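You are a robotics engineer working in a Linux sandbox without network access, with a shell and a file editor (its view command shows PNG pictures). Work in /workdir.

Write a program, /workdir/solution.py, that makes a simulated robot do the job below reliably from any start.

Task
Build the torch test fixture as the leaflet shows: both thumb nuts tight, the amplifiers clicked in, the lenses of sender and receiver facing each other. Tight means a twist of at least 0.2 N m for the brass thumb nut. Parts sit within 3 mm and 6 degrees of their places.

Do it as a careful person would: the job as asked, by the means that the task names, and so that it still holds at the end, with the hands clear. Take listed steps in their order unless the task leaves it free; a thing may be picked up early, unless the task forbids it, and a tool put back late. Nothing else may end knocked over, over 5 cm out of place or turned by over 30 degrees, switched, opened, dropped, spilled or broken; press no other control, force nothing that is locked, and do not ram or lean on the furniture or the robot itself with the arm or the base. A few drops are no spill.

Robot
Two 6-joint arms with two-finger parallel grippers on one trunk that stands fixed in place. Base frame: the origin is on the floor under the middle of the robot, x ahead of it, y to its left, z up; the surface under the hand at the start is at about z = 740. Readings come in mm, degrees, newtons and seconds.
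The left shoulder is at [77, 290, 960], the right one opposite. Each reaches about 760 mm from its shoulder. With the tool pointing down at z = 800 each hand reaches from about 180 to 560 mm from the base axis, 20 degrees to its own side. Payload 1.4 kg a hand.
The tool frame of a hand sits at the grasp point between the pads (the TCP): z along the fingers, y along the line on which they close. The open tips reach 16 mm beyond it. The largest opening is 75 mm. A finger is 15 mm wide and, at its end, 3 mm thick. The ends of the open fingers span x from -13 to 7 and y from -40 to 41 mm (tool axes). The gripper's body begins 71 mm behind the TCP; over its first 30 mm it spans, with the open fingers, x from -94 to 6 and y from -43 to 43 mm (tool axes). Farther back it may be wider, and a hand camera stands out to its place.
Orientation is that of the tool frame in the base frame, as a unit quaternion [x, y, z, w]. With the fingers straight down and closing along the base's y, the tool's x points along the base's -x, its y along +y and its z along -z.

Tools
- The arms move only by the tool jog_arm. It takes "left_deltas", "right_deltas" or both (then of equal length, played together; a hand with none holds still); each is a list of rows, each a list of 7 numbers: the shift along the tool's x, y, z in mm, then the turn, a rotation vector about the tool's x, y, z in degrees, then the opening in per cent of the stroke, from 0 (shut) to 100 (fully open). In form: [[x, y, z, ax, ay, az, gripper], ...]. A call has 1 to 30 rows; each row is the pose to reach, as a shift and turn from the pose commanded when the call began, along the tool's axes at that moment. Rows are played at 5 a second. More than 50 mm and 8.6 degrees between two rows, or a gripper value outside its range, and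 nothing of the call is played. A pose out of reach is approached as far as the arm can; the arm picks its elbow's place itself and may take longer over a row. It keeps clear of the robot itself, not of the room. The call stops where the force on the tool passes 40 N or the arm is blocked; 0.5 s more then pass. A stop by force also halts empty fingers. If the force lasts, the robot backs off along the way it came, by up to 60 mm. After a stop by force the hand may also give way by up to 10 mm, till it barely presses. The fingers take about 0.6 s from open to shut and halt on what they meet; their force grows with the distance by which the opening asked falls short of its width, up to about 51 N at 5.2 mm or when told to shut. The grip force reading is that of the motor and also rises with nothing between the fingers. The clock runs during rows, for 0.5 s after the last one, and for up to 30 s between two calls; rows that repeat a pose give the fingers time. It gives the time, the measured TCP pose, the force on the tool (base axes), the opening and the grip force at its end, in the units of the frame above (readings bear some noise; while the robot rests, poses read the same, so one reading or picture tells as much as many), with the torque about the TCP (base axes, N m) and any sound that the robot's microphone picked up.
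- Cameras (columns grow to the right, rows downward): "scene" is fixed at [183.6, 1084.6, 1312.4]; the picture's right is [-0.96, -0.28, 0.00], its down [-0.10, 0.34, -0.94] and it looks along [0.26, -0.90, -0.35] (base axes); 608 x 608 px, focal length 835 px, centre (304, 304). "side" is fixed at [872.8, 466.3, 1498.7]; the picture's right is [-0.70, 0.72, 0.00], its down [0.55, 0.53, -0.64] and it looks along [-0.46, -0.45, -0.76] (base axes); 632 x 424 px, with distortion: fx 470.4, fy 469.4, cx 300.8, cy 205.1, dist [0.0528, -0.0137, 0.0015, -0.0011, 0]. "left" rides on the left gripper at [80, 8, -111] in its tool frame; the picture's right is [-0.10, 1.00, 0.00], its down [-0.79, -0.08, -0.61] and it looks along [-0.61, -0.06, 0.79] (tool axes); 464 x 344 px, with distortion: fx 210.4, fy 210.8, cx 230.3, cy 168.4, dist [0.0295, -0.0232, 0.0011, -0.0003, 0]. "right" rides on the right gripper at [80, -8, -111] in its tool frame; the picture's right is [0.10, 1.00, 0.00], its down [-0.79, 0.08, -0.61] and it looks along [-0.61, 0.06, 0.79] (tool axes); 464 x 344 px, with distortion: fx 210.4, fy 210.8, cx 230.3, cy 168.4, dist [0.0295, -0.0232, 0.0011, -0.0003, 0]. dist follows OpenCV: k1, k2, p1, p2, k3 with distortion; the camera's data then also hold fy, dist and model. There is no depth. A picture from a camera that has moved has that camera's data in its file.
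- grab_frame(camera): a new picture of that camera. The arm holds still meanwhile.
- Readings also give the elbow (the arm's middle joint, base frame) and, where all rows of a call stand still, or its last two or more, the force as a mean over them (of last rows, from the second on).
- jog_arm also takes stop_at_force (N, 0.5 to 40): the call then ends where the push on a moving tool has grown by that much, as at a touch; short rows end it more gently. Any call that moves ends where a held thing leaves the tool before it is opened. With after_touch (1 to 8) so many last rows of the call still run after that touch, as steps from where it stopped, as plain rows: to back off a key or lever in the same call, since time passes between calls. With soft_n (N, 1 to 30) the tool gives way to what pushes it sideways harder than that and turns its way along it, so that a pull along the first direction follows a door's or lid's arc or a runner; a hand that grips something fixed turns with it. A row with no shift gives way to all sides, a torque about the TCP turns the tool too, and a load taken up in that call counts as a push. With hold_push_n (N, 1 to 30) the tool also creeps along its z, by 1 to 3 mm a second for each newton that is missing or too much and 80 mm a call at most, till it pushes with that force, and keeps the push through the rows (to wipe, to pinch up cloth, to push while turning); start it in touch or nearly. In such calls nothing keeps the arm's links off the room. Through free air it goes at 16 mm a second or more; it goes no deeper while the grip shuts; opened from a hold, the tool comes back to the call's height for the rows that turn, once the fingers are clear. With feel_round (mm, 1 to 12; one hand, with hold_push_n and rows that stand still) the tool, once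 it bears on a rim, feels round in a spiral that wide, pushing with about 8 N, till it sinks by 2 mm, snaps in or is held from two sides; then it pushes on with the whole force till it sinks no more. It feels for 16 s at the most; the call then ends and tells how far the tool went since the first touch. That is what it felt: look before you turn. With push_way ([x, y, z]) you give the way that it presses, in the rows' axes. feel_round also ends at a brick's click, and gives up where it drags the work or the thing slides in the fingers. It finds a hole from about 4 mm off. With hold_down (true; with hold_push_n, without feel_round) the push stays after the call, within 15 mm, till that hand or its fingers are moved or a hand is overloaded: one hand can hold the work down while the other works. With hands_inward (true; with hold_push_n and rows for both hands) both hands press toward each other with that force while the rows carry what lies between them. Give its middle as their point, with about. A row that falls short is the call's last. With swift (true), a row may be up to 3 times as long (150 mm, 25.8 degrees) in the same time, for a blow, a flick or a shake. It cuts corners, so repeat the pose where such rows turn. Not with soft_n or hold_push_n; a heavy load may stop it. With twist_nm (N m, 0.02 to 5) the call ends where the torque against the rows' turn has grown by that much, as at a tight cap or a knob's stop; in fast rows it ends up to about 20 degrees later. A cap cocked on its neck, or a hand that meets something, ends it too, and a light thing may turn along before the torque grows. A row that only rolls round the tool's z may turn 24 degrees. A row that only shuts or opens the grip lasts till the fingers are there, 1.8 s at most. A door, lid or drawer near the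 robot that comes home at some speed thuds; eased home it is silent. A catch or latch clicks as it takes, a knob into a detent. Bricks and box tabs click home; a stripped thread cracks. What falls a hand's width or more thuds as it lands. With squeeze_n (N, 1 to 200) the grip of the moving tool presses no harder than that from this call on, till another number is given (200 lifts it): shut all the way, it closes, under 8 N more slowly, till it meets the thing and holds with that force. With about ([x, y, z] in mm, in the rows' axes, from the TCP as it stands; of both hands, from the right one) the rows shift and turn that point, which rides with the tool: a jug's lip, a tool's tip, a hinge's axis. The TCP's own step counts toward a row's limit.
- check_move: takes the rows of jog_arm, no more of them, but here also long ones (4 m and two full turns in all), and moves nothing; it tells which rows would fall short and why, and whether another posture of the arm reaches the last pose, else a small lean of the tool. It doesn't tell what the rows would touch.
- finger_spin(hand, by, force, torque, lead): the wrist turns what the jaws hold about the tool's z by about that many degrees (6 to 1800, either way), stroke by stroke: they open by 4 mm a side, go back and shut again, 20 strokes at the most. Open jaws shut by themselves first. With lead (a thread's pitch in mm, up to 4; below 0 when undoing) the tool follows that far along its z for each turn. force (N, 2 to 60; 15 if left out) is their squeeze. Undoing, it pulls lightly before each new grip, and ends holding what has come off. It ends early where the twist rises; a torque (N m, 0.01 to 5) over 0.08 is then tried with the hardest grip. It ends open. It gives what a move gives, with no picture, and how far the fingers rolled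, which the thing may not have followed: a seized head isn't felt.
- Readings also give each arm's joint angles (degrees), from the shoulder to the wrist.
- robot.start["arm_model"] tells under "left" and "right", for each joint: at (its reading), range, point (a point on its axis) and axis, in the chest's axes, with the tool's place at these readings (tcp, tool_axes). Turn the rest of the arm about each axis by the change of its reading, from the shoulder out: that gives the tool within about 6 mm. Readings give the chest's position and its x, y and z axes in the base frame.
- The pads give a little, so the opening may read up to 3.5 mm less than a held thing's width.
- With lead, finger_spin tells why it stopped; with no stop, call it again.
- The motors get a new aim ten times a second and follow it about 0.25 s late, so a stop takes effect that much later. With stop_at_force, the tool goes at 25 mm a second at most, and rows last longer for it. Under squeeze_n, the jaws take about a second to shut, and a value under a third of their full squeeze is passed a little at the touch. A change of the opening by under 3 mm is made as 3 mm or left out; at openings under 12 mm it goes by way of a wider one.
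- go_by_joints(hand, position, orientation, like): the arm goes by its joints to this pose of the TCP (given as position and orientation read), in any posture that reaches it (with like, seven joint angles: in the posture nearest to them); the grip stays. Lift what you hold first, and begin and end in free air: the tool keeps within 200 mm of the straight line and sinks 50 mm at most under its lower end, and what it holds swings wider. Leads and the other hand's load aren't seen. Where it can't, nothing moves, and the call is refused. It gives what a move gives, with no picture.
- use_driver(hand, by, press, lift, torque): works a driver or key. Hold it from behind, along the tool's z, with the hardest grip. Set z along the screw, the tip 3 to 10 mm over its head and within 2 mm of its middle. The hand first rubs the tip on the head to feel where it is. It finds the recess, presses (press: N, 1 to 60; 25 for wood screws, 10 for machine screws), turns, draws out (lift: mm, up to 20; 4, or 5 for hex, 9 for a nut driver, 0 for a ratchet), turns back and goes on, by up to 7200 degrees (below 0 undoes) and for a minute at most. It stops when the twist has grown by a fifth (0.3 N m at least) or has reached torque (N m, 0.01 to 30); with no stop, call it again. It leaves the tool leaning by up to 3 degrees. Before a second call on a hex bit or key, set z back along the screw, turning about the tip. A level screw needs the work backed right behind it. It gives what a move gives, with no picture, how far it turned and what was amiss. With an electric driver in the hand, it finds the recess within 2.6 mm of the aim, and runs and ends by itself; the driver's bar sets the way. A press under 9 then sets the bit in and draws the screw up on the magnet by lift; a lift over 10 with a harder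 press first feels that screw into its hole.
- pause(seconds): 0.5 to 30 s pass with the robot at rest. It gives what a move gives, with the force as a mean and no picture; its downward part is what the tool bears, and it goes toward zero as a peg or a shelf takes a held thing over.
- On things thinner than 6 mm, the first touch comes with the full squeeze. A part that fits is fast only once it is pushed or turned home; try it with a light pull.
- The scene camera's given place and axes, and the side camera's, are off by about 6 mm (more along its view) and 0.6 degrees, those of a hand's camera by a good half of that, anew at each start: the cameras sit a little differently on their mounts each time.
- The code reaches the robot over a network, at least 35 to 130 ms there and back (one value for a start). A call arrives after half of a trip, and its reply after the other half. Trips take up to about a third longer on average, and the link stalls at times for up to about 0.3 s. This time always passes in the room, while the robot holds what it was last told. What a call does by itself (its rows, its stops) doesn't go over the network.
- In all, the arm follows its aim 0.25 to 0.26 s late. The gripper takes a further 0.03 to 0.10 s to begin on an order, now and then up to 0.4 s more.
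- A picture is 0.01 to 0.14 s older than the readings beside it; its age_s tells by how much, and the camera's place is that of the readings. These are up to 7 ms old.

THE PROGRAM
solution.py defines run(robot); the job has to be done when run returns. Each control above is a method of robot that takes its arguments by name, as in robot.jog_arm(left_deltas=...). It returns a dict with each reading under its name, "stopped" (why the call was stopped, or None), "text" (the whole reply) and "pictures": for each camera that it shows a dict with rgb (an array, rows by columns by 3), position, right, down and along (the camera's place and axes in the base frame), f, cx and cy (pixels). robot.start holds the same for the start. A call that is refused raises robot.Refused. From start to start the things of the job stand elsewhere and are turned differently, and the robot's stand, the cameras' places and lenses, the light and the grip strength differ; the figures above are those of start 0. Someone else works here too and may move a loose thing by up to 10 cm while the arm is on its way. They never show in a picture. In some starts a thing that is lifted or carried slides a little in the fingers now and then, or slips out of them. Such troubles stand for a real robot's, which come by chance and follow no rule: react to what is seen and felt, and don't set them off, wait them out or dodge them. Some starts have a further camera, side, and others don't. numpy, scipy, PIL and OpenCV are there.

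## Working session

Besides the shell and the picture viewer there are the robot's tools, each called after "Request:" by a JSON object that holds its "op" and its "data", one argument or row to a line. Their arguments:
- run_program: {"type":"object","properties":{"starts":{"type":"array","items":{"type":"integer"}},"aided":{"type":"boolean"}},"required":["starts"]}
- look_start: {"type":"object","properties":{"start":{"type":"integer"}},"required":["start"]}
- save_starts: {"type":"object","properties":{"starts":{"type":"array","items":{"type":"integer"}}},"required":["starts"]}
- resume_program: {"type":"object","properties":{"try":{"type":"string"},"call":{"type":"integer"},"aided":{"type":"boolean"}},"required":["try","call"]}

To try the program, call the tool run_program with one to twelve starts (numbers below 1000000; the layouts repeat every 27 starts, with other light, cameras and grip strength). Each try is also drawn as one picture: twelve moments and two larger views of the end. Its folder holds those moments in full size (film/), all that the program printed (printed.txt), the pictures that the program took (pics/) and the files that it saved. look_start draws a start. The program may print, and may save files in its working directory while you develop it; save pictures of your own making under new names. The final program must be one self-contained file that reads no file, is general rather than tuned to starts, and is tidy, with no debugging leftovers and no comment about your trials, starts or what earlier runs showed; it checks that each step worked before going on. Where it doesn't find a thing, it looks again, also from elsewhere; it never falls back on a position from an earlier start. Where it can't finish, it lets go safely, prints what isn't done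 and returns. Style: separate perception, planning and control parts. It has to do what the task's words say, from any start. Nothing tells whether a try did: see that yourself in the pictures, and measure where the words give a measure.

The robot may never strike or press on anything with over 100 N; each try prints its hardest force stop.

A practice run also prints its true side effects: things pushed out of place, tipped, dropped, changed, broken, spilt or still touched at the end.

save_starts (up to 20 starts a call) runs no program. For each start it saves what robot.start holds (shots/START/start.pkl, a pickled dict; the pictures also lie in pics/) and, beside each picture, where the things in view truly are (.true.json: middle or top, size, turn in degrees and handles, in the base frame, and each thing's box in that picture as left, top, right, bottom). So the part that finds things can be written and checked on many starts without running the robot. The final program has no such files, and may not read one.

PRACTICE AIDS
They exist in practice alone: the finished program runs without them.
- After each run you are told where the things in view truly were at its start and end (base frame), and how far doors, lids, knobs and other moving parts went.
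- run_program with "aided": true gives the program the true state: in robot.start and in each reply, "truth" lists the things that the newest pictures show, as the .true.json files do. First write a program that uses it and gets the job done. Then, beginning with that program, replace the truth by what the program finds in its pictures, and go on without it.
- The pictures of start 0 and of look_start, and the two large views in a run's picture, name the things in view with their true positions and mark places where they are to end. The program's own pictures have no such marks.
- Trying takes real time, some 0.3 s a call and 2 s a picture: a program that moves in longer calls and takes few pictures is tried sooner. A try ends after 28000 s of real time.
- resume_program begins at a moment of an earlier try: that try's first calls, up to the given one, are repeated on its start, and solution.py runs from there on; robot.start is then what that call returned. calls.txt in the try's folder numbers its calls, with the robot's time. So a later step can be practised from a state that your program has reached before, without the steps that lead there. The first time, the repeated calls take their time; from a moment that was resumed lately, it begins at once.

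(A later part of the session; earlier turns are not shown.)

Request:
{"op": "run_program", "data": {
  "starts": [324,326,327,332,333,335,336,339,341,344,347,350],
  "aided": true
}}

```text
start 324: the program ran to its end; ended at 2410 s after 1289 calls; force stops 0; side effects: none; picture: runs/038_start324/film.png
truly, at the start (base frame, mm): buffer middle [475.0, -172.0, 758.0], turned -26.0 degrees; buffer middle [463.0, -105.0, 758.0], turned 111.0 degrees; buffer middle [583.0, 230.0, 758.0], turned -21.0 degrees; buffer middle [405.0, 197.0, 758.0], turned -108.0 degrees; nest plate middle [410.0, -40.0, 764.0], turned -90.0 degrees; barrel holder middle [599.0, 159.0, 784.0], turned -32.0 degrees; head nest middle [410.0, 103.0, 762.0], turned -90.0 degrees; setting gauge middle [542.0, -214.0, 794.0], turned -109.0 degrees; acrylic post middle [415.0, -225.0, 781.0], turned -173.0 degrees; beam sender middle [662.0, -249.0, 752.0], turned 175.0 degrees; acrylic post middle [457.0, -377.0, 749.0], turned 99.0 degrees; beam receiver middle [622.0, -357.0, 753.0], turned 152.0 degrees; brass thumb nut middle [337.0, 176.0, 753.0], turned -92.0 degrees; brass thumb nut middle [500.0, 160.0, 757.0], turned 118.0 degrees; fibre amplifier middle [414.0, -338.0, 753.0], turned 130.0 degrees; fibre amplifier middle [372.0, -345.0, 752.0], turned -71.0 degrees
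truly, at the end (base frame, mm): buffer middle [559.0, -75.0, 772.0], turned -34.0 degrees; buffer middle [559.0, 75.0, 772.0], turned -41.0 degrees; buffer middle [594.0, 75.0, 772.0], turned -117.0 degrees; nest plate middle [576.0, 0.0, 786.0], turned -90.0 degrees; barrel holder middle [576.0, 27.0, 814.0], turned -43.0 degrees; head nest middle [576.0, -29.0, 792.0], turned -119.0 degrees; setting gauge middle [576.0, 27.0, 841.0], turned -80.0 degrees; acrylic post middle [593.0, -140.0, 795.0], turned -180.0 degrees; beam sender middle [530.0, -140.0, 829.0], turned -90.0 degrees; acrylic post middle [527.0, -140.0, 795.0], turned 90.0 degrees; beam receiver middle [590.0, -140.0, 829.0], turned 90.0 degrees; brass thumb nut middle [593.0, -75.0, 799.0], turned 86.0 degrees; brass thumb nut middle [560.0, 75.0, 799.0], turned 70.0 degrees; fibre amplifier middle [519.0, 45.0, 776.0], turned 90.0 degrees; fibre amplifier middle [518.0, -25.0, 776.0], turned 90.0 degrees
The fixture is built.

start 326: the program ran to its end; ended at 2341 s after 1307 calls; force stops 0; side effects: none; picture: runs/038_start326/film.png
truly, at the start (base frame, mm): buffer middle [245.0, 6.0, 750.0], turned -133.0 degrees; buffer middle [371.0, -120.0, 758.0], turned 108.0 degrees; buffer middle [252.0, -79.0, 750.0], turned -70.0 degrees; buffer middle [448.0, 93.0, 758.0], turned -89.0 degrees; nest plate middle [310.0, -90.0, 764.0], turned -90.0 degrees; barrel holder middle [618.0, 167.0, 761.0], turned -90.0 degrees; head nest middle [354.0, 50.0, 762.0], turned -93.0 degrees; setting gauge middle [338.0, -282.0, 794.0], turned 2.0 degrees; acrylic post middle [376.0, -184.0, 781.0], turned 91.0 degrees; beam sender middle [418.0, -277.0, 761.0], turned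 96.0 degrees; acrylic post middle [289.0, -319.0, 781.0], turned -111.0 degrees; beam receiver middle [435.0, -393.0, 758.0], turned 13.0 degrees; brass thumb nut middle [561.0, -135.0, 753.0], turned 83.0 degrees; brass thumb nut middle [400.0, 210.0, 753.0], turned 11.0 degrees; fibre amplifier middle [558.0, -264.0, 751.0], turned -76.0 degrees; fibre amplifier middle [247.0, -276.0, 751.0], turned 98.0 degrees
truly, at the end (base frame, mm): buffer middle [459.0, 25.0, 772.0], turned -85.0 degrees; buffer middle [458.0, -125.0, 772.0], turned 104.0 degrees; buffer middle [493.0, -125.0, 772.0], turned -138.0 degrees; buffer middle [493.0, 25.0, 772.0], turned -88.0 degrees; nest plate middle [476.0, -50.0, 786.0], turned -90.0 degrees; barrel holder middle [476.0, -23.0, 814.0], turned -114.0 degrees; head nest middle [476.0, -78.0, 792.0], turned -34.0 degrees; setting gauge middle [475.0, -23.0, 841.0], turned 43.0 degrees; acrylic post middle [493.0, -190.0, 795.0], turned 0.0 degrees; beam sender middle [430.0, -190.0, 829.0], turned -90.0 degrees; acrylic post middle [427.0, -190.0, 795.0], turned -180.0 degrees; beam receiver middle [489.0, -189.0, 829.0], turned 91.0 degrees; brass thumb nut middle [493.0, -125.0, 799.0], turned 24.0 degrees; brass thumb nut middle [459.0, 25.0, 799.0], turned -131.0 degrees; fibre amplifier middle [418.0, -75.0, 776.0], turned 90.0 degrees; fibre amplifier middle [429.0, 150.0, 755.0], turned -111.0 degrees
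Trying again: the fingers do not get down to the part
The fixture is built.

start 327: the program ran to its end; ended at 1869 s after 1068 calls; force stops 0; side effects: none; picture: runs/038_start327/film.png
truly, at the start (base frame, mm): buffer middle [603.0, -27.0, 750.0], turned 107.0 degrees; buffer middle [394.0, 215.0, 758.0], turned 89.0 degrees; buffer middle [433.0, 143.0, 758.0], turned -59.0 degrees; buffer middle [298.0, 167.0, 750.0], turned -47.0 degrees; nest plate middle [360.0, -40.0, 764.0], turned -90.0 degrees; barrel holder middle [575.0, 224.0, 784.0], turned 92.0 degrees; head nest middle [312.0, 102.0, 762.0], turned 28.0 degrees; setting gauge middle [325.0, -179.0, 794.0], turned -21.0 degrees; acrylic post middle [576.0, -328.0, 781.0], turned 140.0 degrees; beam sender middle [387.0, -326.0, 761.0], turned -3.0 degrees; acrylic post middle [427.0, -282.0, 781.0], turned 28.0 degrees; beam receiver middle [533.0, -262.0, 761.0], turned 0.0 degrees; brass thumb nut middle [404.0, 98.0, 757.0], turned -169.0 degrees; brass thumb nut middle [502.0, 242.0, 757.0], turned -121.0 degrees; fibre amplifier middle [304.0, -272.0, 754.0], turned -163.0 degrees; fibre amplifier middle [487.0, -306.0, 755.0], turned 156.0 degrees
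truly, at the end (base frame, mm): buffer middle [509.0, 75.0, 772.0], turned 92.0 degrees; buffer middle [544.0, 75.0, 772.0], turned -58.0 degrees; buffer middle [509.0, -75.0, 772.0], turned -89.0 degrees; nest plate middle [526.0, 0.0, 786.0], turned -90.0 degrees; barrel holder middle [526.0, 29.0, 814.0], turned 57.0 degrees; head nest middle [526.0, -28.0, 792.0], turned 7.0 degrees; setting gauge middle [526.0, 29.0, 841.0], turned 12.0 degrees; acrylic post middle [477.0, -140.0, 795.0], turned -179.0 degrees; beam sender middle [480.0, -140.0, 829.0], turned -89.0 degrees; acrylic post middle [543.0, -140.0, 795.0], turned 0.0 degrees; beam receiver middle [540.0, -140.0, 829.0], turned 90.0 degrees; brass thumb nut middle [510.0, 75.0, 799.0], turned 139.0 degrees; brass thumb nut middle [543.0, -75.0, 799.0], turned 171.0 degrees; fibre amplifier middle [468.0, -25.0, 776.0], turned -89.0 degrees; fibre amplifier middle [469.0, 45.0, 776.0], turned -91.0 degrees; teal work t-shirt middle [433.0, 457.0, 770.0], its own corners (two of the hem, then the upper outer ends) [[373.0, 456.0, 741.0], [450.0, 519.0, 746.0], [505.0, 555.0, 741.0], [332.0, 495.0, 741.0]], the middle of its top edge [522.0, 553.0, 745.0], 19% lying open
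The fixture is built.

start 332: the program ran to its end; ended at 2165 s after 1206 calls; force stops 0; side effects: none; picture: runs/038_start332/film.png
truly, at the start (base frame, mm): buffer middle [422.0, 92.0, 758.0], turned 81.0 degrees; buffer middle [502.0, 223.0, 758.0], turned 85.0 degrees; buffer middle [503.0, 310.0, 750.0], turned -15.0 degrees; buffer middle [424.0, 261.0, 758.0], turned -177.0 degrees; nest plate middle [360.0, 10.0, 764.0], turned -90.0 degrees; barrel holder middle [577.0, 277.0, 784.0], turned -44.0 degrees; head nest middle [360.0, 153.0, 762.0], turned -90.0 degrees; setting gauge middle [654.0, -361.0, 757.0], turned -94.0 degrees; acrylic post middle [640.0, -76.0, 749.0], turned 96.0 degrees; beam sender middle [348.0, -305.0, 752.0], turned 102.0 degrees; acrylic post middle [357.0, -168.0, 781.0], turned 40.0 degrees; beam receiver middle [481.0, -191.0, 761.0], turned -151.0 degrees; brass thumb nut middle [424.0, 46.0, 757.0], turned -147.0 degrees; brass thumb nut middle [392.0, 221.0, 757.0], turned 126.0 degrees; fibre amplifier middle [420.0, -279.0, 755.0], turned 166.0 degrees; fibre amplifier middle [298.0, 150.0, 752.0], turned -68.0 degrees
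truly, at the end (base frame, mm): buffer middle [509.0, -25.0, 772.0], turned 61.0 degrees; buffer middle [509.0, 125.0, 772.0], turned 85.0 degrees; buffer middle [543.0, 125.0, 772.0], turned -175.0 degrees; nest plate middle [526.0, 50.0, 786.0], turned -90.0 degrees; barrel holder middle [526.0, 79.0, 814.0], turned -101.0 degrees; head nest middle [526.0, 22.0, 792.0], turned -72.0 degrees; setting gauge middle [525.0, 79.0, 841.0], turned -162.0 degrees; acrylic post middle [478.0, -90.0, 795.0], turned 0.0 degrees; beam sender middle [481.0, -90.0, 829.0], turned -90.0 degrees; acrylic post middle [543.0, -90.0, 795.0], turned 0.0 degrees; beam receiver middle [539.0, -89.0, 829.0], turned 90.0 degrees; brass thumb nut middle [543.0, -25.0, 799.0], turned -171.0 degrees; brass thumb nut middle [509.0, 125.0, 799.0], turned 56.0 degrees; fibre amplifier middle [468.0, 95.0, 776.0], turned 90.0 degrees; fibre amplifier middle [468.0, 25.0, 776.0], turned 91.0 degrees; teal work t-shirt middle [433.0, 507.0, 770.0], its own corners (two of the hem, then the upper outer ends) [[373.0, 506.0, 741.0], [450.0, 569.0, 746.0], [505.0, 605.0, 741.0], [332.0, 545.0, 741.0]], the middle of its top edge [522.0, 603.0, 745.0], 19% lying open
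Trying again: the buffer is not where it was
Trying again: the acrylic post is not where it was
The fixture is built.

start 333: the program ran to its end; ended at 2418 s after 1389 calls; force stops 0; side effects: none; picture: runs/038_start333/film.png
truly, at the start (base frame, mm): buffer middle [294.0, 244.0, 747.0], turned 91.0 degrees; buffer middle [299.0, 327.0, 750.0], turned 20.0 degrees; buffer middle [428.0, 41.0, 758.0], turned 109.0 degrees; buffer middle [578.0, 251.0, 758.0], turned 142.0 degrees; nest plate middle [360.0, 60.0, 764.0], turned -90.0 degrees; barrel holder middle [522.0, 335.0, 784.0], turned -72.0 degrees; head nest middle [521.0, 251.0, 762.0], turned -69.0 degrees; setting gauge middle [426.0, -199.0, 794.0], turned 50.0 degrees; acrylic post middle [411.0, -8.0, 781.0], turned 179.0 degrees; beam sender middle [371.0, -113.0, 761.0], turned -46.0 degrees; acrylic post middle [532.0, -103.0, 781.0], turned -1.0 degrees; beam receiver middle [613.0, -117.0, 753.0], turned -166.0 degrees; brass thumb nut middle [394.0, 221.0, 757.0], turned -25.0 degrees; brass thumb nut middle [627.0, 114.0, 749.0], turned 106.0 degrees; fibre amplifier middle [295.0, 128.0, 751.0], turned 79.0 degrees; fibre amplifier middle [294.0, 33.0, 751.0], turned -75.0 degrees
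truly, at the end (base frame, mm): buffer middle [543.0, 175.0, 772.0], turned -20.0 degrees; buffer middle [509.0, 25.0, 772.0], turned 116.0 degrees; buffer middle [509.0, 175.0, 772.0], turned -171.0 degrees; nest plate middle [526.0, 100.0, 786.0], turned -90.0 degrees; barrel holder middle [525.0, 129.0, 814.0], turned -126.0 degrees; head nest middle [525.0, 73.0, 792.0], turned -98.0 degrees; setting gauge middle [525.0, 129.0, 841.0], turned 98.0 degrees; acrylic post middle [477.0, -40.0, 795.0], turned -180.0 degrees; beam sender middle [480.0, -39.0, 829.0], turned -90.0 degrees; acrylic post middle [543.0, -40.0, 795.0], turned 0.0 degrees; beam receiver middle [540.0, -39.0, 829.0], turned 90.0 degrees; brass thumb nut middle [509.0, 175.0, 799.0], turned -99.0 degrees; brass thumb nut middle [543.0, 25.0, 799.0], turned -158.0 degrees; fibre amplifier middle [468.0, 75.0, 776.0], turned 90.0 degrees; fibre amplifier middle [468.0, 145.0, 776.0], turned 90.0 degrees; red work t-shirt middle [480.0, -438.0, 764.0], its own corners (two of the hem, then the upper outer ends) [[678.0, -430.0, 742.0], [555.0, -402.0, 742.0], [539.0, -342.0, 756.0], [670.0, -532.0, 741.0]], the middle of its top edge [486.0, -404.0, 741.0], 20% lying open
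Trying again: the fingers do not get down to the part
Trying again: the brass thumb nut does not sit in its place
Trying again: the fingers did not close on the setting gauge as they should
The fixture is built.

start 335: the program ran to its end; ended at 2204 s after 1252 calls; force stops 0; side effects: none; picture: runs/038_start335/film.png
truly, at the start (base frame, mm): buffer middle [356.0, 292.0, 758.0], turned 25.0 degrees; buffer middle [370.0, 143.0, 758.0], turned 14.0 degrees; buffer middle [530.0, 234.0, 758.0], turned -143.0 degrees; buffer middle [418.0, 336.0, 758.0], turned -122.0 degrees; nest plate middle [310.0, 60.0, 764.0], turned -90.0 degrees; barrel holder middle [503.0, 327.0, 784.0], turned 96.0 degrees; head nest middle [249.0, -77.0, 758.0], turned -169.0 degrees; setting gauge middle [436.0, -135.0, 794.0], turned 129.0 degrees; acrylic post middle [247.0, -157.0, 773.0], turned -4.0 degrees; beam sender middle [562.0, -136.0, 753.0], turned -103.0 degrees; acrylic post middle [386.0, -168.0, 781.0], turned -124.0 degrees; beam receiver middle [243.0, -8.0, 757.0], turned 147.0 degrees; brass thumb nut middle [246.0, 272.0, 749.0], turned -58.0 degrees; brass thumb nut middle [466.0, 267.0, 757.0], turned 116.0 degrees; fibre amplifier middle [524.0, -218.0, 755.0], turned 62.0 degrees; fibre amplifier middle [320.0, -247.0, 752.0], turned 131.0 degrees
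truly, at the end (base frame, mm): buffer middle [459.0, 25.0, 772.0], turned -108.0 degrees; buffer middle [493.0, 175.0, 772.0], turned -40.0 degrees; buffer middle [459.0, 175.0, 772.0], turned -169.0 degrees; nest plate middle [476.0, 100.0, 786.0], turned -90.0 degrees; barrel holder middle [476.0, 128.0, 814.0], turned 32.0 degrees; head nest middle [476.0, 72.0, 792.0], turned -76.0 degrees; setting gauge middle [475.0, 129.0, 841.0], turned 166.0 degrees; acrylic post middle [427.0, -40.0, 795.0], turned -90.0 degrees; beam sender middle [431.0, -40.0, 829.0], turned -90.0 degrees; acrylic post middle [493.0, -40.0, 795.0], turned 180.0 degrees; beam receiver middle [489.0, -40.0, 829.0], turned 89.0 degrees; brass thumb nut middle [493.0, 25.0, 799.0], turned -11.0 degrees; brass thumb nut middle [459.0, 175.0, 799.0], turned 105.0 degrees; fibre amplifier middle [418.0, 75.0, 776.0], turned 90.0 degrees; fibre amplifier middle [418.0, 145.0, 776.0], turned -90.0 degrees; red work t-shirt middle [430.0, -438.0, 764.0], its own corners (two of the hem, then the upper outer ends) [[628.0, -430.0, 742.0], [505.0, -403.0, 742.0], [489.0, -342.0, 756.0], [620.0, -532.0, 741.0]], the middle of its top edge [436.0, -404.0, 741.0], 20% lying open
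The fixture is built.

start 336: the program ran to its end; ended at 2488 s after 1376 calls; force stops 0; side effects: none; picture: runs/038_start336/film.png
truly, at the start (base frame, mm): buffer middle [407.0, 313.0, 758.0], turned 151.0 degrees; buffer middle [348.0, 194.0, 750.0], turned 114.0 degrees; buffer middle [348.0, -3.0, 750.0], turned 0.0 degrees; buffer middle [476.0, 264.0, 758.0], turned 158.0 degrees; nest plate middle [410.0, 60.0, 764.0], turned -90.0 degrees; barrel holder middle [723.0, 239.0, 761.0], turned 92.0 degrees; head nest middle [410.0, 203.0, 762.0], turned -90.0 degrees; setting gauge middle [375.0, -87.0, 794.0], turned -105.0 degrees; acrylic post middle [653.0, 131.0, 773.0], turned 180.0 degrees; beam sender middle [341.0, -170.0, 756.0], turned 130.0 degrees; acrylic post middle [487.0, -109.0, 781.0], turned -37.0 degrees; beam receiver middle [534.0, -247.0, 757.0], turned 126.0 degrees; brass thumb nut middle [351.0, 353.0, 750.0], turned -134.0 degrees; brass thumb nut middle [612.0, 358.0, 752.0], turned 166.0 degrees; fibre amplifier middle [468.0, 22.0, 755.0], turned 91.0 degrees; fibre amplifier middle [489.0, -196.0, 755.0], turned 92.0 degrees
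truly, at the end (base frame, mm): buffer middle [559.0, 25.0, 772.0], turned 113.0 degrees; buffer middle [559.0, 175.0, 772.0], turned 98.0 degrees; buffer middle [593.0, 24.0, 772.0], turned -10.0 degrees; buffer middle [593.0, 175.0, 772.0], turned 146.0 degrees; nest plate middle [576.0, 100.0, 786.0], turned -90.0 degrees; barrel holder middle [737.0, 235.0, 761.0], turned 92.0 degrees; head nest middle [575.0, 72.0, 792.0], turned -93.0 degrees; setting gauge middle [375.0, -87.0, 794.0], turned -105.0 degrees; acrylic post middle [527.0, -40.0, 795.0], turned -179.0 degrees; beam sender middle [530.0, -41.0, 829.0], turned -89.0 degrees; acrylic post middle [593.0, -40.0, 795.0], turned -90.0 degrees; beam receiver middle [590.0, -40.0, 829.0], turned 90.0 degrees; brass thumb nut middle [559.0, 175.0, 799.0], turned 154.0 degrees; brass thumb nut middle [593.0, 25.0, 799.0], turned 39.0 degrees; fibre amplifier middle [518.0, 145.0, 776.0], turned 90.0 degrees; fibre amplifier middle [518.0, 75.0, 776.0], turned 91.0 degrees
Trying again: the fingers did not close on the barrel holder as they should
Trying again: stopped in row 8 (left hand): the held thing left the tool; the commanded pose is now the measured one
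Trying again: no hand can get hold of the barrel holder
Trying again: no hand can get hold of the barrel holder
Trying again: no hand can get hold of the barrel holder
Trying again: no hand can get hold of the barrel holder
Trying again: no hand can get hold of the barrel holder
Trying again: no hand can get hold of the barrel holder
The fixture is built.

start 339: the program ran to its end; ended at 2295 s after 1335 calls; force stops 0; side effects: none; picture: runs/038_start339/film.png
truly, at the start (base frame, mm): buffer middle [406.0, 278.0, 758.0], turned -87.0 degrees; buffer middle [550.0, 231.0, 758.0], turned -173.0 degrees; buffer middle [419.0, 181.0, 758.0], turned -18.0 degrees; buffer middle [299.0, 171.0, 750.0], turned -37.0 degrees; nest plate middle [360.0, 10.0, 764.0], turned -90.0 degrees; barrel holder middle [663.0, 223.0, 761.0], turned 95.0 degrees; head nest middle [365.0, 198.0, 762.0], turned 83.0 degrees; setting gauge middle [376.0, -348.0, 756.0], turned 3.0 degrees; acrylic post middle [422.0, -181.0, 781.0], turned 173.0 degrees; beam sender middle [516.0, -300.0, 752.0], turned -102.0 degrees; acrylic post middle [296.0, -227.0, 773.0], turned -34.0 degrees; beam receiver middle [449.0, -254.0, 761.0], turned 127.0 degrees; brass thumb nut middle [487.0, 224.0, 757.0], turned -25.0 degrees; brass thumb nut middle [448.0, 273.0, 757.0], turned 141.0 degrees; fibre amplifier middle [336.0, -198.0, 755.0], turned -76.0 degrees; fibre amplifier middle [387.0, -103.0, 755.0], turned -163.0 degrees
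truly, at the end (base frame, mm): buffer middle [508.0, 125.0, 772.0], turned -89.0 degrees; buffer middle [559.0, 268.0, 758.0], turned -24.0 degrees; buffer middle [542.0, 125.0, 772.0], turned -9.0 degrees; buffer middle [509.0, -25.0, 772.0], turned -59.0 degrees; nest plate middle [526.0, 51.0, 786.0], turned -90.0 degrees; barrel holder middle [525.0, 78.0, 814.0], turned -32.0 degrees; head nest middle [525.0, 23.0, 792.0], turned 75.0 degrees; setting gauge middle [525.0, 78.0, 841.0], turned 58.0 degrees; acrylic post middle [543.0, -89.0, 795.0], turned -180.0 degrees; beam sender middle [481.0, -90.0, 829.0], turned -90.0 degrees; acrylic post middle [477.0, -90.0, 795.0], turned -90.0 degrees; beam receiver middle [539.0, -89.0, 829.0], turned 90.0 degrees; brass thumb nut middle [543.0, -25.0, 798.0], turned 78.0 degrees; brass thumb nut middle [509.0, 125.0, 799.0], turned 68.0 degrees; fibre amplifier middle [468.0, 95.0, 776.0], turned 90.0 degrees; fibre amplifier middle [468.0, 25.0, 776.0], turned 90.0 degrees
Trying again: the buffer is not where it was
Trying again: the buffer did not stay where it was put down
The fixture is built.

start 341: the program ran to its end; ended at 2962 s after 1646 calls; force stops 1, the hardest at 40 N; side effects: none; picture: runs/038_start341/film.png
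truly, at the start (base frame, mm): buffer middle [405.0, 259.0, 750.0], turned -115.0 degrees; buffer middle [487.0, 270.0, 747.0], turned -7.0 degrees; buffer middle [350.0, 246.0, 750.0], turned -3.0 degrees; buffer middle [463.0, 34.0, 758.0], turned 180.0 degrees; nest plate middle [410.0, -40.0, 764.0], turned -90.0 degrees; barrel holder middle [439.0, 183.0, 784.0], turned 16.0 degrees; head nest middle [439.0, 120.0, 762.0], turned -90.0 degrees; setting gauge middle [480.0, -251.0, 794.0], turned -52.0 degrees; acrylic post middle [568.0, -280.0, 781.0], turned 83.0 degrees; beam sender middle [343.0, -297.0, 752.0], turned 41.0 degrees; acrylic post middle [431.0, -216.0, 781.0], turned -45.0 degrees; beam receiver middle [325.0, -127.0, 752.0], turned -162.0 degrees; brass thumb nut middle [662.0, 132.0, 753.0], turned -106.0 degrees; brass thumb nut middle [555.0, 126.0, 757.0], turned -136.0 degrees; fibre amplifier middle [566.0, -339.0, 753.0], turned -153.0 degrees; fibre amplifier middle [653.0, 61.0, 752.0], turned 148.0 degrees
truly, at the end (base frame, mm): buffer middle [560.0, 75.0, 772.0], turned -93.0 degrees; buffer middle [594.0, 75.0, 772.0], turned 4.0 degrees; buffer middle [559.0, -76.0, 772.0], turned 172.0 degrees; nest plate middle [576.0, 0.0, 786.0], turned -90.0 degrees; barrel holder middle [576.0, 28.0, 814.0], turned 5.0 degrees; head nest middle [576.0, -28.0, 792.0], turned -138.0 degrees; setting gauge middle [575.0, 27.0, 841.0], turned -11.0 degrees; acrylic post middle [593.0, -140.0, 795.0], turned 90.0 degrees; beam sender middle [530.0, -141.0, 829.0], turned -90.0 degrees; acrylic post middle [527.0, -140.0, 795.0], turned -180.0 degrees; beam receiver middle [590.0, -140.0, 829.0], turned 90.0 degrees; brass thumb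 nut middle [593.0, -75.0, 799.0], turned 160.0 degrees; brass thumb nut middle [560.0, 75.0, 799.0], turned -139.0 degrees; fibre amplifier middle [518.0, -25.0, 776.0], turned -90.0 degrees; fibre amplifier middle [519.0, 45.0, 776.0], turned 90.0 degrees; teal work t-shirt middle [483.0, 457.0, 770.0], its own corners (two of the hem, then the upper outer ends) [[423.0, 456.0, 741.0], [500.0, 519.0, 746.0], [555.0, 555.0, 741.0], [382.0, 495.0, 741.0]], the middle of its top edge [572.0, 553.0, 745.0], 19% lying open
Trying again: the fingers do not get down to the part
Trying again: the fingers do not get down to the part
Trying again: the nest plate does not sit in its place
Trying again: stopped in row 10 (left hand): the force on the tool passed its limit at 40 N (the readings are from after the stop); the commanded pose is now the measured one
Trying again: stopped in row 5 (right hand): the held thing left the tool; the commanded pose is now the measured one
Trying again: the fingers do not get down to the part
The fixture is built.

start 344: the program ran to its end; ended at 2060 s after 1168 calls; force stops 0; side effects: none; picture: runs/038_start344/film.png
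truly, at the start (base frame, mm): buffer middle [550.0, 346.0, 750.0], turned -2.0 degrees; buffer middle [262.0, 342.0, 758.0], turned -52.0 degrees; buffer middle [372.0, 143.0, 758.0], turned 49.0 degrees; buffer middle [240.0, 76.0, 747.0], turned -89.0 degrees; nest plate middle [310.0, 110.0, 764.0], turned -90.0 degrees; barrel holder middle [413.0, 342.0, 784.0], turned 166.0 degrees; head nest middle [538.0, 292.0, 762.0], turned -86.0 degrees; setting gauge middle [380.0, -71.0, 794.0], turned 13.0 degrees; acrylic post middle [438.0, -163.0, 781.0], turned -149.0 degrees; beam sender middle [568.0, 146.0, 753.0], turned -81.0 degrees; acrylic post middle [286.0, -145.0, 781.0], turned 98.0 degrees; beam receiver middle [273.0, -46.0, 761.0], turned -87.0 degrees; brass thumb nut middle [467.0, 285.0, 757.0], turned -8.0 degrees; brass thumb nut middle [239.0, 251.0, 753.0], turned -93.0 degrees; fibre amplifier middle [281.0, -92.0, 755.0], turned 33.0 degrees; fibre amplifier middle [542.0, -188.0, 753.0], turned 93.0 degrees
truly, at the end (base frame, mm): buffer middle [459.0, 226.0, 772.0], turned -72.0 degrees; buffer middle [459.0, 75.0, 772.0], turned 176.0 degrees; buffer middle [493.0, 225.0, 772.0], turned 44.0 degrees; buffer middle [493.0, 76.0, 772.0], turned 25.0 degrees; nest plate middle [476.0, 150.0, 786.0], turned -90.0 degrees; barrel holder middle [476.0, 178.0, 814.0], turned 89.0 degrees; head nest middle [476.0, 122.0, 792.0], turned -179.0 degrees; setting gauge middle [475.0, 178.0, 841.0], turned 44.0 degrees; acrylic post middle [427.0, 11.0, 795.0], turned 180.0 degrees; beam sender middle [430.0, 11.0, 829.0], turned -90.0 degrees; acrylic post middle [493.0, 10.0, 795.0], turned -180.0 degrees; beam receiver middle [489.0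, 10.0, 829.0], turned 90.0 degrees; brass thumb nut middle [459.0, 225.0, 799.0], turned -82.0 degrees; brass thumb nut middle [493.0, 75.0, 799.0], turned -4.0 degrees; fibre amplifier middle [418.0, 125.0, 776.0], turned -90.0 degrees; fibre amplifier middle [418.0, 195.0, 776.0], turned -90.0 degrees
Trying again: the buffer is not where it was
The fixture is built.

start 347: the program ran to its end; ended at 2378 s after 1284 calls; force stops 0; side effects: none; picture: runs/038_start347/film.png
truly, at the start (base frame, mm): buffer middle [516.0, 122.0, 758.0], turned 34.0 degrees; buffer middle [584.0, 120.0, 758.0], turned 3.0 degrees; buffer middle [438.0, 92.0, 758.0], turned -9.0 degrees; buffer middle [447.0, 243.0, 758.0], turned -24.0 degrees; nest plate middle [410.0, -40.0, 764.0], turned -90.0 degrees; barrel holder middle [675.0, 154.0, 764.0], turned 89.0 degrees; head nest middle [367.0, 112.0, 762.0], turned -72.0 degrees; setting gauge middle [557.0, -405.0, 762.0], turned 37.0 degrees; acrylic post middle [443.0, -278.0, 781.0], turned 27.0 degrees; beam sender middle [574.0, -288.0, 761.0], turned -117.0 degrees; acrylic post middle [599.0, -344.0, 773.0], turned 0.0 degrees; beam receiver middle [657.0, -300.0, 753.0], turned -106.0 degrees; brass thumb nut middle [574.0, 211.0, 757.0], turned -123.0 degrees; brass thumb nut middle [390.0, 246.0, 757.0], turned 143.0 degrees; fibre amplifier middle [423.0, -328.0, 755.0], turned -81.0 degrees; fibre amplifier middle [353.0, -284.0, 753.0], turned -139.0 degrees
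truly, at the end (base frame, mm): buffer middle [559.0, 75.0, 772.0], turned 75.0 degrees; buffer middle [559.0, -75.0, 772.0], turned -34.0 degrees; buffer middle [594.0, 75.0, 772.0], turned -21.0 degrees; nest plate middle [577.0, 0.0, 786.0], turned -90.0 degrees; barrel holder middle [577.0, 28.0, 814.0], turned 70.0 degrees; head nest middle [576.0, -28.0, 792.0], turned -110.0 degrees; setting gauge middle [576.0, 28.0, 841.0], turned -85.0 degrees; acrylic post middle [593.0, -140.0, 795.0], turned 0.0 degrees; beam sender middle [531.0, -140.0, 829.0], turned -90.0 degrees; acrylic post middle [527.0, -140.0, 795.0], turned 0.0 degrees; beam receiver middle [590.0, -140.0, 829.0], turned 90.0 degrees; brass thumb nut middle [593.0, -75.0, 799.0], turned 177.0 degrees; brass thumb nut middle [559.0, 75.0, 799.0], turned 72.0 degrees; fibre amplifier middle [518.0, -25.0, 776.0], turned 90.0 degrees; fibre amplifier middle [518.0, 45.0, 776.0], turned 91.0 degrees
Trying again: no hand can get hold of the setting gauge
The fixture is built.

start 350: the program ran to its end; ended at 2615 s after 1432 calls; force stops 0; side effects: none; picture: runs/038_start350/film.png
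truly, at the start (base frame, mm): buffer middle [591.0, 238.0, 758.0], turned 125.0 degrees; buffer middle [517.0, 62.0, 758.0], turned -1.0 degrees; buffer middle [447.0, 365.0, 750.0], turned 146.0 degrees; buffer middle [416.0, 173.0, 758.0], turned 69.0 degrees; nest plate middle [460.0, 60.0, 764.0], turned -90.0 degrees; barrel holder middle [662.0, 405.0, 761.0], turned 172.0 degrees; head nest middle [398.0, 291.0, 758.0], turned -28.0 degrees; setting gauge middle [500.0, -206.0, 794.0], turned -141.0 degrees; acrylic post middle [501.0, -136.0, 781.0], turned -74.0 degrees; beam sender middle [712.0, -183.0, 753.0], turned -120.0 degrees; acrylic post middle [704.0, 26.0, 773.0], turned -36.0 degrees; beam receiver middle [685.0, -117.0, 761.0], turned 109.0 degrees; brass thumb nut middle [516.0, 192.0, 757.0], turned -104.0 degrees; brass thumb nut middle [552.0, 272.0, 757.0], turned -11.0 degrees; fibre amplifier middle [401.0, -101.0, 753.0], turned 28.0 degrees; fibre amplifier middle [458.0, -116.0, 755.0], turned 99.0 degrees
truly, at the end (base frame, mm): buffer middle [644.0, 174.0, 772.0], turned 132.0 degrees; buffer middle [610.0, 174.0, 772.0], turned -5.0 degrees; buffer middle [644.0, 24.0, 772.0], turned 68.0 degrees; buffer middle [610.0, 24.0, 772.0], turned 58.0 degrees; nest plate middle [627.0, 100.0, 786.0], turned -90.0 degrees; barrel holder middle [626.0, 129.0, 814.0], turned -34.0 degrees; head nest middle [626.0, 72.0, 792.0], turned 20.0 degrees; setting gauge middle [626.0, 129.0, 841.0], turned -105.0 degrees; acrylic post middle [644.0, -41.0, 795.0], turned -90.0 degrees; beam sender middle [581.0, -41.0, 829.0], turned -91.0 degrees; acrylic post middle [578.0, -41.0, 795.0], turned -1.0 degrees; beam receiver middle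 [640.0, -41.0, 829.0], turned 91.0 degrees; brass thumb nut middle [610.0, 174.0, 799.0], turned -138.0 degrees; brass thumb nut middle [644.0, 24.0, 799.0], turned -102.0 degrees; fibre amplifier middle [569.0, 74.0, 776.0], turned 90.0 degrees; fibre amplifier middle [569.0, 144.0, 776.0], turned -89.0 degrees
Trying again: the fingers do not get down to the part
Trying again: the acrylic post is not where it was
The fixture is built.
```

```bash
cd /workdir; cp bak/solution_2315.py solution.py; grep -a -n "^== " runs/038_start326/log.txt | cut -c1-60 | tr '\n' ';'; echo; awk '/^== ampl/{p=1} /^== nest/{p=0} p' runs/038_start326/log.txt | cut -c1-170; sed -n '/^== inspect/,$p' runs/038_start326/log.txt | cut -c1-170
```

```text
26:== buff [-1.0 -35.0] t 165 call 77 | wall 422 cpu 66 rob ;38:== buff [33.0 115] t 223 call 108 | wall 491 cpu 75 rob 1;50:== buff [-1.0 115] t 283 call 141 | wall 551 cpu 81 rob 1;62:== buff [33.0 -35.0] t 336 call 172 | wall 611 cpu 87 rob;74:== plat [16.0 40.0] t 392 call 204 | wall 671 cpu 90 rob ;86:== nut [-1.0 115] t 439 call 234 | wall 719 cpu 92 rob 28;95:== nut [-1.0 115] t 491 call 265 | wall 775 cpu 97 rob 33;107:== nut [-1.0 115] t 540 call 294 | wall 827 cpu 100 rob ;137:== nut [33.0 -35.0] t 846 call 437 | wall 1202 cpu 103 r;146:== nut [33.0 -35.0] t 896 call 468 | wall 1250 cpu 107 r;158:== nut [33.0 -35.0] t 960 call 503 | wall 1374 cpu 111 r;187:== ampl [-41.8 15.0] t 1279 call 654 | wall 1709 cpu 114;198:== ampl [-41.8 15.0] t 1343 call 692 | wall 1763 cpu 121;207:== ampl [-41.8 15.0] t 1399 call 723 | wall 1820 cpu 126;216:== ampl [-41.8 15.0] t 1443 call 750 | wall 1860 cpu 133;225:== ampl [-41.8 15.0] t 1489 call 780 | wall 1910 cpu 138;241:== ampl [-41.8 85.0] t 1555 call 823 | wall 1976 cpu 141;251:== ampl [-41.8 85.0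] t 1599 call 853 | wall 2026 cpu 144;261:== ampl [-41.8 85.0] t 1634 call 880 | wall 2065 cpu 147;267:== ampl [-41.8 85.0] t 1653 call 891 | wall 2085 cpu 148;276:== ampl [-41.8 85.0] t 1697 call 922 | wall 2140 cpu 152;285:== ampl [-41.8 85.0] t 1757 call 955 | wall 2208 cpu 156;294:== ampl [-41.8 85.0] t 1794 call 980 | wall 2250 cpu 161;303:== ampl [-41.8 85.0] t 1843 call 1010 | wall 2309 cpu 16;313:== nest [16.0 12.0] t 1880 call 1035 | wall 2351 cpu 170;325:== hold [16.0 68.0] t 1940 call 1070 | wall 2415 cpu 172;334:== hold [16.0 68.0] t 1997 call 1103 | wall 2476 cpu 179;347:== gaug [16.0 68.0] t 2062 call 1140 | wall 2561 cpu 182;359:== post [33.3 -100] t 2121 call 1173 | wall 2627 cpu 185;371:== post [-32.8 -100] t 2164 call 1200 | wall 2674 cpu 18;383:== rece [33.3 -100] t 2220 call 1233 | wall 2734 cpu 191;396:== send [-32.8 -100] t 2268 call 1265 | wall 2800 cpu 19;408:== inspect t 2320;
== ampl [-41.8 15.0] t 1279 call 654 | wall 1709 cpu 114 rob 1195 pic 119/154
  sight#45 ampl Rss b 1.19 sh 0.46 lead 69 moved [0.0 0.3 0.5] 3 TRUE[3.4 0.7 -5.2] t90/73 y-76
 pick right [98.6 -174 752] cost 4.78 tilt 43 w 40  
  at grasp [0.1 -0.7 0.5] [0.2 -0.3 0.1] n 4
  held#46 1 unseen TRUE[3.3 1.8 -5.7] t90/73 y-76
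  holding 38.9 None
  held#47 1 [0.0 -0.1 6.5 0.1 -17.2 0.1] TRUE[-0.3 -0.3 -1.0] t18/18 y30
 carried False to [-110 0.0 762] tilt 29 over 4.5
  held#48 1 [-0.3 0.3 0.2 -0.2 0.5 0.0] TRUE[0.7 -0.1 -0.5] t90/90 y-71
 carried True to [-30.0 240 755] tilt 43 over 13.55
  sight#49 ampl Rss b 1.42 sh 0.55 lead 48 moved [0.6 0.2 0.0] 1 TRUE[0.0 -0.9 -0.0] t90/90 y-70
== ampl [-41.8 15.0] t 1343 call 692 | wall 1763 cpu 121 rob 1233 pic 128/167
  sight#50 ampl Lss b 1.54 sh 0.64 lead 5 moved [-0.5 -0.2 0.5] 2 TRUE[0.5 -0.7 -0.6] t90/88 y-70
 pick left [-28.5 240 756] cost 5.35 tilt 43 w 40  
  at grasp [1.1 2.5 0.6] [1.1 1.7 0.2] n 3
  held#51 1 [0.0 0.0 0.3 -0.3 -1.8 0.4] TRUE[0.1 -0.0 -1.2] t90/90 y-71
  holding 39.1 None
  held#52 1 [0.6 -0.2 -0.7 -0.1 -0.9 0.1] TRUE[-0.1 -0.1 -0.5] t1/1 y150
 carried True to [-170 240 762] tilt 45 over 7.98
  sight#53 ampl Lss b 1.41 sh 0.54 lead 38 moved [10.1 15.4 -6.5] 90 TRUE[0.1 -0.6 -0.0] t90/90 y152
== ampl [-41.8 15.0] t 1399 call 723 | wall 1820 cpu 126 rob 1278 pic 134/177
  sight#54 ampl Lss b 1.51 sh 0.59 lead 84 moved [0.1 0.3 0.0] 0 TRUE[0.0 -0.9 -0.0] t90/90 y152
 pick left [-154 250 755] cost 7.22 tilt 0 w 40  
  at grasp [-0.9 2.9 0.2] [0.1 0.2 0.2] n 3
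  held#55 1 [0.5 0.2 0.1 -0.1 -2.3 0.3] TRUE[-0.1 -1.2 -0.2] t90/88 y152
  holding 39.1 None
  held#56 1 [0.3 0.1 -0.3 -0.1 2.0 0.1] TRUE[0.6 -0.8 -0.9] t92/92 y109
 carried True to [-170 240 755] tilt 2 over 12.88
  sight#57 ampl Lss b 1.52 sh 0.62 lead 70 moved [-0.4 -0.2 0.0] 0 TRUE[-0.0 -0.9 -0.0] t90/90 y110
== ampl [-41.8 15.0] t 1443 call 750 | wall 1860 cpu 133 rob 1303 pic 141/187
  sight#58 ampl Lss b 1.82 sh 0.68 lead 84 moved [0.1 -0.3 0.0] 0 TRUE[-0.1 -0.6 -0.0] t90/90 y110
 pick left [-168 240 755] cost 5.22 tilt 35 w 40  
  at grasp [-0.3 0.4 0.8] [-0.1 -0.2 -0.0] n 4
  held#59 1 [-0.4 0.1 0.4 0.0 -0.6 -0.0] TRUE[0.2 0.3 0.2] t91/90 y110
  holding 39.1 None
  held#60 1 [-0.4 0.0 -0.9 0.1 -0.6 -0.0] TRUE[-0.5 1.1 -1.3] t0/1 y49
 carried True to [-110 0.0 762] tilt 55 over 14.8
  sight#61 ampl Lss b 1.51 sh 0.61 lead 70 moved [1.1 0.2 0.1] 2 TRUE[-0.3 1.4 -0.6] t0/0 y50
== ampl [-41.8 15.0] t 1489 call 780 | wall 1910 cpu 138 rob 1341 pic 148/197
  sight#62 ampl Rss b 1.65 sh 0.63 lead 45 moved [-0.8 1.0 0.0] 2 TRUE[0.5 0.4 -0.6] t0/0 y50
 pick right [-110 -1.4 762] cost 1.93 tilt 0 w 14  
  at grasp [1.4 -0.3 0.7] [-0.1 0.0 0.0] n 4
  held#63 1 [-0.9 0.2 -0.2 -0.1 -0.8 0.1] TRUE[-0.6 -0.3 -0.5] t1/1 y50
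  holding 13 None
  held#64 1 [0.3 -0.2 -0.5 -0.1 0.8 -0.0] TRUE[-0.6 -0.1 -1.0] t1/1 y91
 carried True to [-41.8 15.0 776] tilt 1 over 11.54
  peck 1 trim [0.0 -0.6 0.0] 3 down 769.48 end [0.3 -1.1 4.3 0.3 -0.7 -0.2] sag [0.1 0.0 0.1] c 807
   press 9 z 762.54 F  TRUE[0.2 -2.0 1.0] t0/1 y90
   press 13 z 761.93 F  TRUE[0.4 -2.0 1.6] t0/1 y90
   heard snap 1550
   press 17 z 760.36 F  TRUE[1.2 -2.1 2.1] t0/1 y90
  sink 1 [1.6 -2.0 7.6 0.4 -1.0 -0.3] of 6 n 10
  sight#65 ampl Rss b 1.95 sh 0.77 lead 30 moved [-0.2 0.4 -0.2] 0 TRUE[0.0 -0.4 0.7] t0/0 y90
 SEATED ampl [-0.1 0.2 0.0] 0 TRUE[-0.2 0.0 0.5] t0/0 y90
== ampl [-41.8 85.0] t 1555 call 823 | wall 1976 cpu 141 rob 1395 pic 157/210
 ASIDE gaug [-122 -192 794]
  sight#66 gaug Rss b 0.94 sh 0.32 lead 99 moved [-0.1 0.3 0.0] 0 TRUE[0.0 0.1 0.1] t0/0 y2
 pick right [-122 -192 794] cost 1.89 tilt 20 w 32.8  
  at grasp [0.2 1.1 0.4] [0.1 -0.2 0.2] n 5
  held#67 1 [-1.2 0.1 -0.8 0.2 -0.8 -0.1] TRUE[-1.4 0.7 -1.3] t1/2 y2
  holding 32.1 None
  held#68 1 [0.3 -0.0 -0.4 -0.1 -0.3 0.0] TRUE[-0.2 0.5 -1.0] t1/2 y-18
 carried True to [-90.0 -260 794] tilt 21 over 14.03
  sight#69 gaug Rss b 0.99 sh 0.45 lead 99 moved [-0.7 -0.3 -0.0] 0 TRUE[-0.6 0.2 0.0] t0/0 y-17
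== ampl [-41.8 85.0] t 1599 call 853 | wall 2026 cpu 144 rob 1434 pic 165/220
 ASIDE post [-172 -229 781]
  sight#70 post Rss b 1.76 sh 0.65 lead 99 moved [0.1 -0.1 -0.0] 0 TRUE[0.5 0.2 0.0] t0/0 y-111
 pick right [-171 -229 781] cost 1.62 tilt 10 w 17.8  
  at grasp [0.0 0.4 0.2] [0.1 -0.1 0.1] n 5
  held#71 1 [-0.9 0.0 0.2 0.3 -0.2 -0.0] TRUE[-0.2 0.1 -0.2] t1/2 y-111
  holding 17 None
  held#72 1 [0.4 0.1 -0.0 0.1 -1.2 -0.0] TRUE[0.1 0.0 -0.2] t2/3 y-89
 carried True to [-130 -180 781] tilt 12 over 12.25
  sight#73 post Rss b 1.86 sh 0.73 lead 99 moved [-1.7 0.4 0.0] 0 TRUE[0.4 -0.1 -0.0] t0/0 y-90
== ampl [-41.8 85.0] t 1634 call 880 | wall 2065 cpu 147 rob 1463 pic 172/230
  sight#74 ampl Rss b 1.47 sh 0.44 lead 81 moved [-2.1 -0.0 -0.1] 6 TRUE[0.2 0.1 -0.6] t72/73 y95
 pick right [-215 -186 752] cost 5.73 tilt 18 w 40  
  close_in failed right [5.4 -1.5 10.5] q [6.8 33.0 122 45.1 -1.6 -4.4] want [-0.0 0.5 2.3 -2.6 0.4 0.2] call 890
!! Trying again: the fingers do not get down to the part 1651
 recover 1651
== ampl [-41.8 85.0] t 1653 call 891 | wall 2085 cpu 148 rob 1480 pic 174/233
  sight#75 ampl Rss b 1.4 sh 0.46 lead 97 moved [-0.0 -0.1 -0.4] 1 TRUE[0.2 0.2 -0.2] t72/72 y94
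 pick right [-215 -186 751] cost 7.97 tilt 2 w 40  
  at grasp [1.0 0.8 0.5] [0.1 -1.1 0.3] n 4
  held#76 1 [-1.1 0.3 0.6 -0.1 -2.6 -0.0] TRUE[-0.8 -0.3 1.2] t72/68 y94
  holding 39.1 None
  held#77 1 [1.5 -0.2 -0.7 0.2 0.3 -0.4] TRUE[-0.2 0.7 -1.0] t92/90 y-149
 carried True to [-110 -0.0 755] tilt 23 over 13.04
  sight#78 ampl Rss b 1.64 sh 0.66 lead 67 moved [-0.1 0.4 0.0] 0 TRUE[-0.1 -0.1 -0.0] t90/90 y-150
== ampl [-41.8 85.0] t 1697 call 922 | wall 2140 cpu 152 rob 1523 pic 182/243
  sight#79 ampl Lss b 1.1 sh 0.52 lead 41 moved [0.2 -0.1 0.1] 0 TRUE[-0.3 0.0 -0.1] t90/90 y-150
 pick left [-109 2.0 755] cost 5.36 tilt 45 w 40  
  at grasp [3.1 -0.3 -0.4] [-0.3 -0.2 -0.0] n 5
  held#80 1 [-1.7 -0.0 -0.5 0.2 1.8 -0.3] TRUE[-0.7 0.1 -1.3] t90/88 y-150
  holding 39.1 None
  held#81 1 [-0.1 -0.1 0.8 0.0 -2.6 0.0] TRUE[0.4 -0.6 -0.2] t2/3 y150
 carried True to [-170 240 762] tilt 43 over 7.68
  sight#82 ampl Lss b 1.42 sh 0.56 lead 37 moved [10.3 17.7 -6.5] 90 TRUE[0.4 0.2 -0.0] t90/90 y151
== ampl [-41.8 85.0] t 1757 call 955 | wall 2208 cpu 156 rob 1578 pic 191/253
  sight#83 ampl Lss b 1.46 sh 0.59 lead 80 moved [-0.3 -0.1 0.0] 0 TRUE[0.6 0.3 -0.0] t90/90 y151
 pick left [-156 254 755] cost 7.35 tilt 0 w 40  
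  at grasp [1.1 -2.5 -0.6] [0.4 0.2 0.0] n 3
  held#84 1 [-0.5 -0.2 0.7 0.1 -2.5 0.0] TRUE[1.1 0.6 0.3] t90/92 y151
  holding 39.1 None
  held#85 1 [-0.1 0.2 0.0 -0.0 -0.4 0.0] TRUE[-1.3 0.6 1.2] t88/91 y-109
 carried True to [-30.0 240 755] tilt 1 over 9.84
  sight#86 ampl Lss b 1.41 sh 0.53 lead 70 moved [-1.3 0.5 0.0] 0 TRUE[-0.5 -0.2 -0.0] t90/90 y-111
== ampl [-41.8 85.0] t 1794 call 980 | wall 2250 cpu 161 rob 1607 pic 199/263
  sight#87 ampl Lss b 1.44 sh 0.57 lead 61 moved [0.1 0.0 0.0] 0 TRUE[-0.6 -0.2 -0.0] t90/90 y-111
 pick left [-30.4 240 755] cost 5.36 tilt 45 w 40  
  at grasp [2.1 -1.3 -0.4] [0.1 0.4 -0.2] n 4
  held#88 1 [-1.3 0.0 0.1 -0.1 -1.1 0.2] TRUE[-1.1 0.4 -1.4] t90/91 y-111
  holding 39.1 None
  held#89 1 [0.5 -0.1 0.4 0.0 -1.2 -0.0] TRUE[-0.4 -0.1 -0.1] t1/1 y150
 carried True to [-170 240 762] tilt 46 over 8.62
  sight#90 ampl Lss b 1.41 sh 0.54 lead 38 moved [10.7 16.2 -6.5] 90 TRUE[-0.3 0.2 -0.0] t90/90 y153
== ampl [-41.8 85.0] t 1843 call 1010 | wall 2309 cpu 165 rob 1654 pic 206/273
  sight#91 ampl Lss b 1.42 sh 0.56 lead 81 moved [-0.4 -0.1 0.0] 0 TRUE[0.1 0.3 -0.0] t90/90 y153
 pick left [-154 250 755] cost 7.35 tilt 0 w 40  
  at grasp [1.6 -2.0 0.1] [0.4 0.1 0.1] n 3
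  held#92 1 [-0.8 -0.2 0.5 0.1 -2.4 -0.1] TRUE[0.5 0.9 0.6] t90/93 y152
  holding 39.1 None
  held#93 1 [0.1 0.2 -0.3 0.1 -0.6 -0.0] TRUE[-0.4 0.3 0.3] t89/92 y-110
 carried True to [-30.0 240 755] tilt 1 over 11.74
  sight#94 ampl Lss b 1.4 sh 0.54 lead 70 moved [-0.3 1.0 0.0] 1 TRUE[-0.3 -0.1 -0.0] t90/90 y-111
SKIPPING ampl
== inspect t 2320
  sight#128 ampl RssRss b 1.71 sh 0.68 lead 30 moved [-0.1 -0.4 0.0] 0 TRUE[0.0 0.1 0.5] t0/0 y90
 SEATED ampl [-0.1 -0.1 0.0] 0 TRUE[-0.2 0.0 0.5] t0/0 y90
  sight#129 nest RssRss b 1.41 sh 0.56 lead 99 moved [-0.3 -0.7 0.9] 0 TRUE[0.3 1.1 -1.4] t0/0 y-34
 SEATED nest [-0.3 -0.7 0.0] 0 TRUE[0.0 0.0 -0.5] t0/0 y-34
  sight#130 gaug RssRss b 1.03 sh 0.35 lead 99 moved [-0.4 -0.6 -0.5] 0 TRUE[-0.4 -0.0 0.5] t0/0 y43
 SEATED gaug [-0.6 -0.7 0.0] 0 TRUE[-1.0 -1.0 0.0] t0/0 y43
  sight#131 rece RssRss b 1.32 sh 0.45 lead 38 moved [-0.2 -0.2 1.1] 1 TRUE[-0.8 1.3 -0.1] t0/0 y91
 SEATED rece [-0.2 0.1 0.0] 0 TRUE[-1.3 1.3 1.0] t0/0 y91
  sight#132 send RssRss b 1.71 sh 0.69 lead 29 moved [-0.2 -0.0 0.6] 0 TRUE[-0.0 0.3 0.4] t0/0 y-90
 SEATED send [0.0 0.0 0.0] 0 TRUE[-0.2 0.3 1.0] t0/0 y-90
 recover 2329.6
!! The fixture is built. 2341
END 2341.4 calls 1307 | wall 2877 cpu 204 rob 2106 pic 280/370
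```

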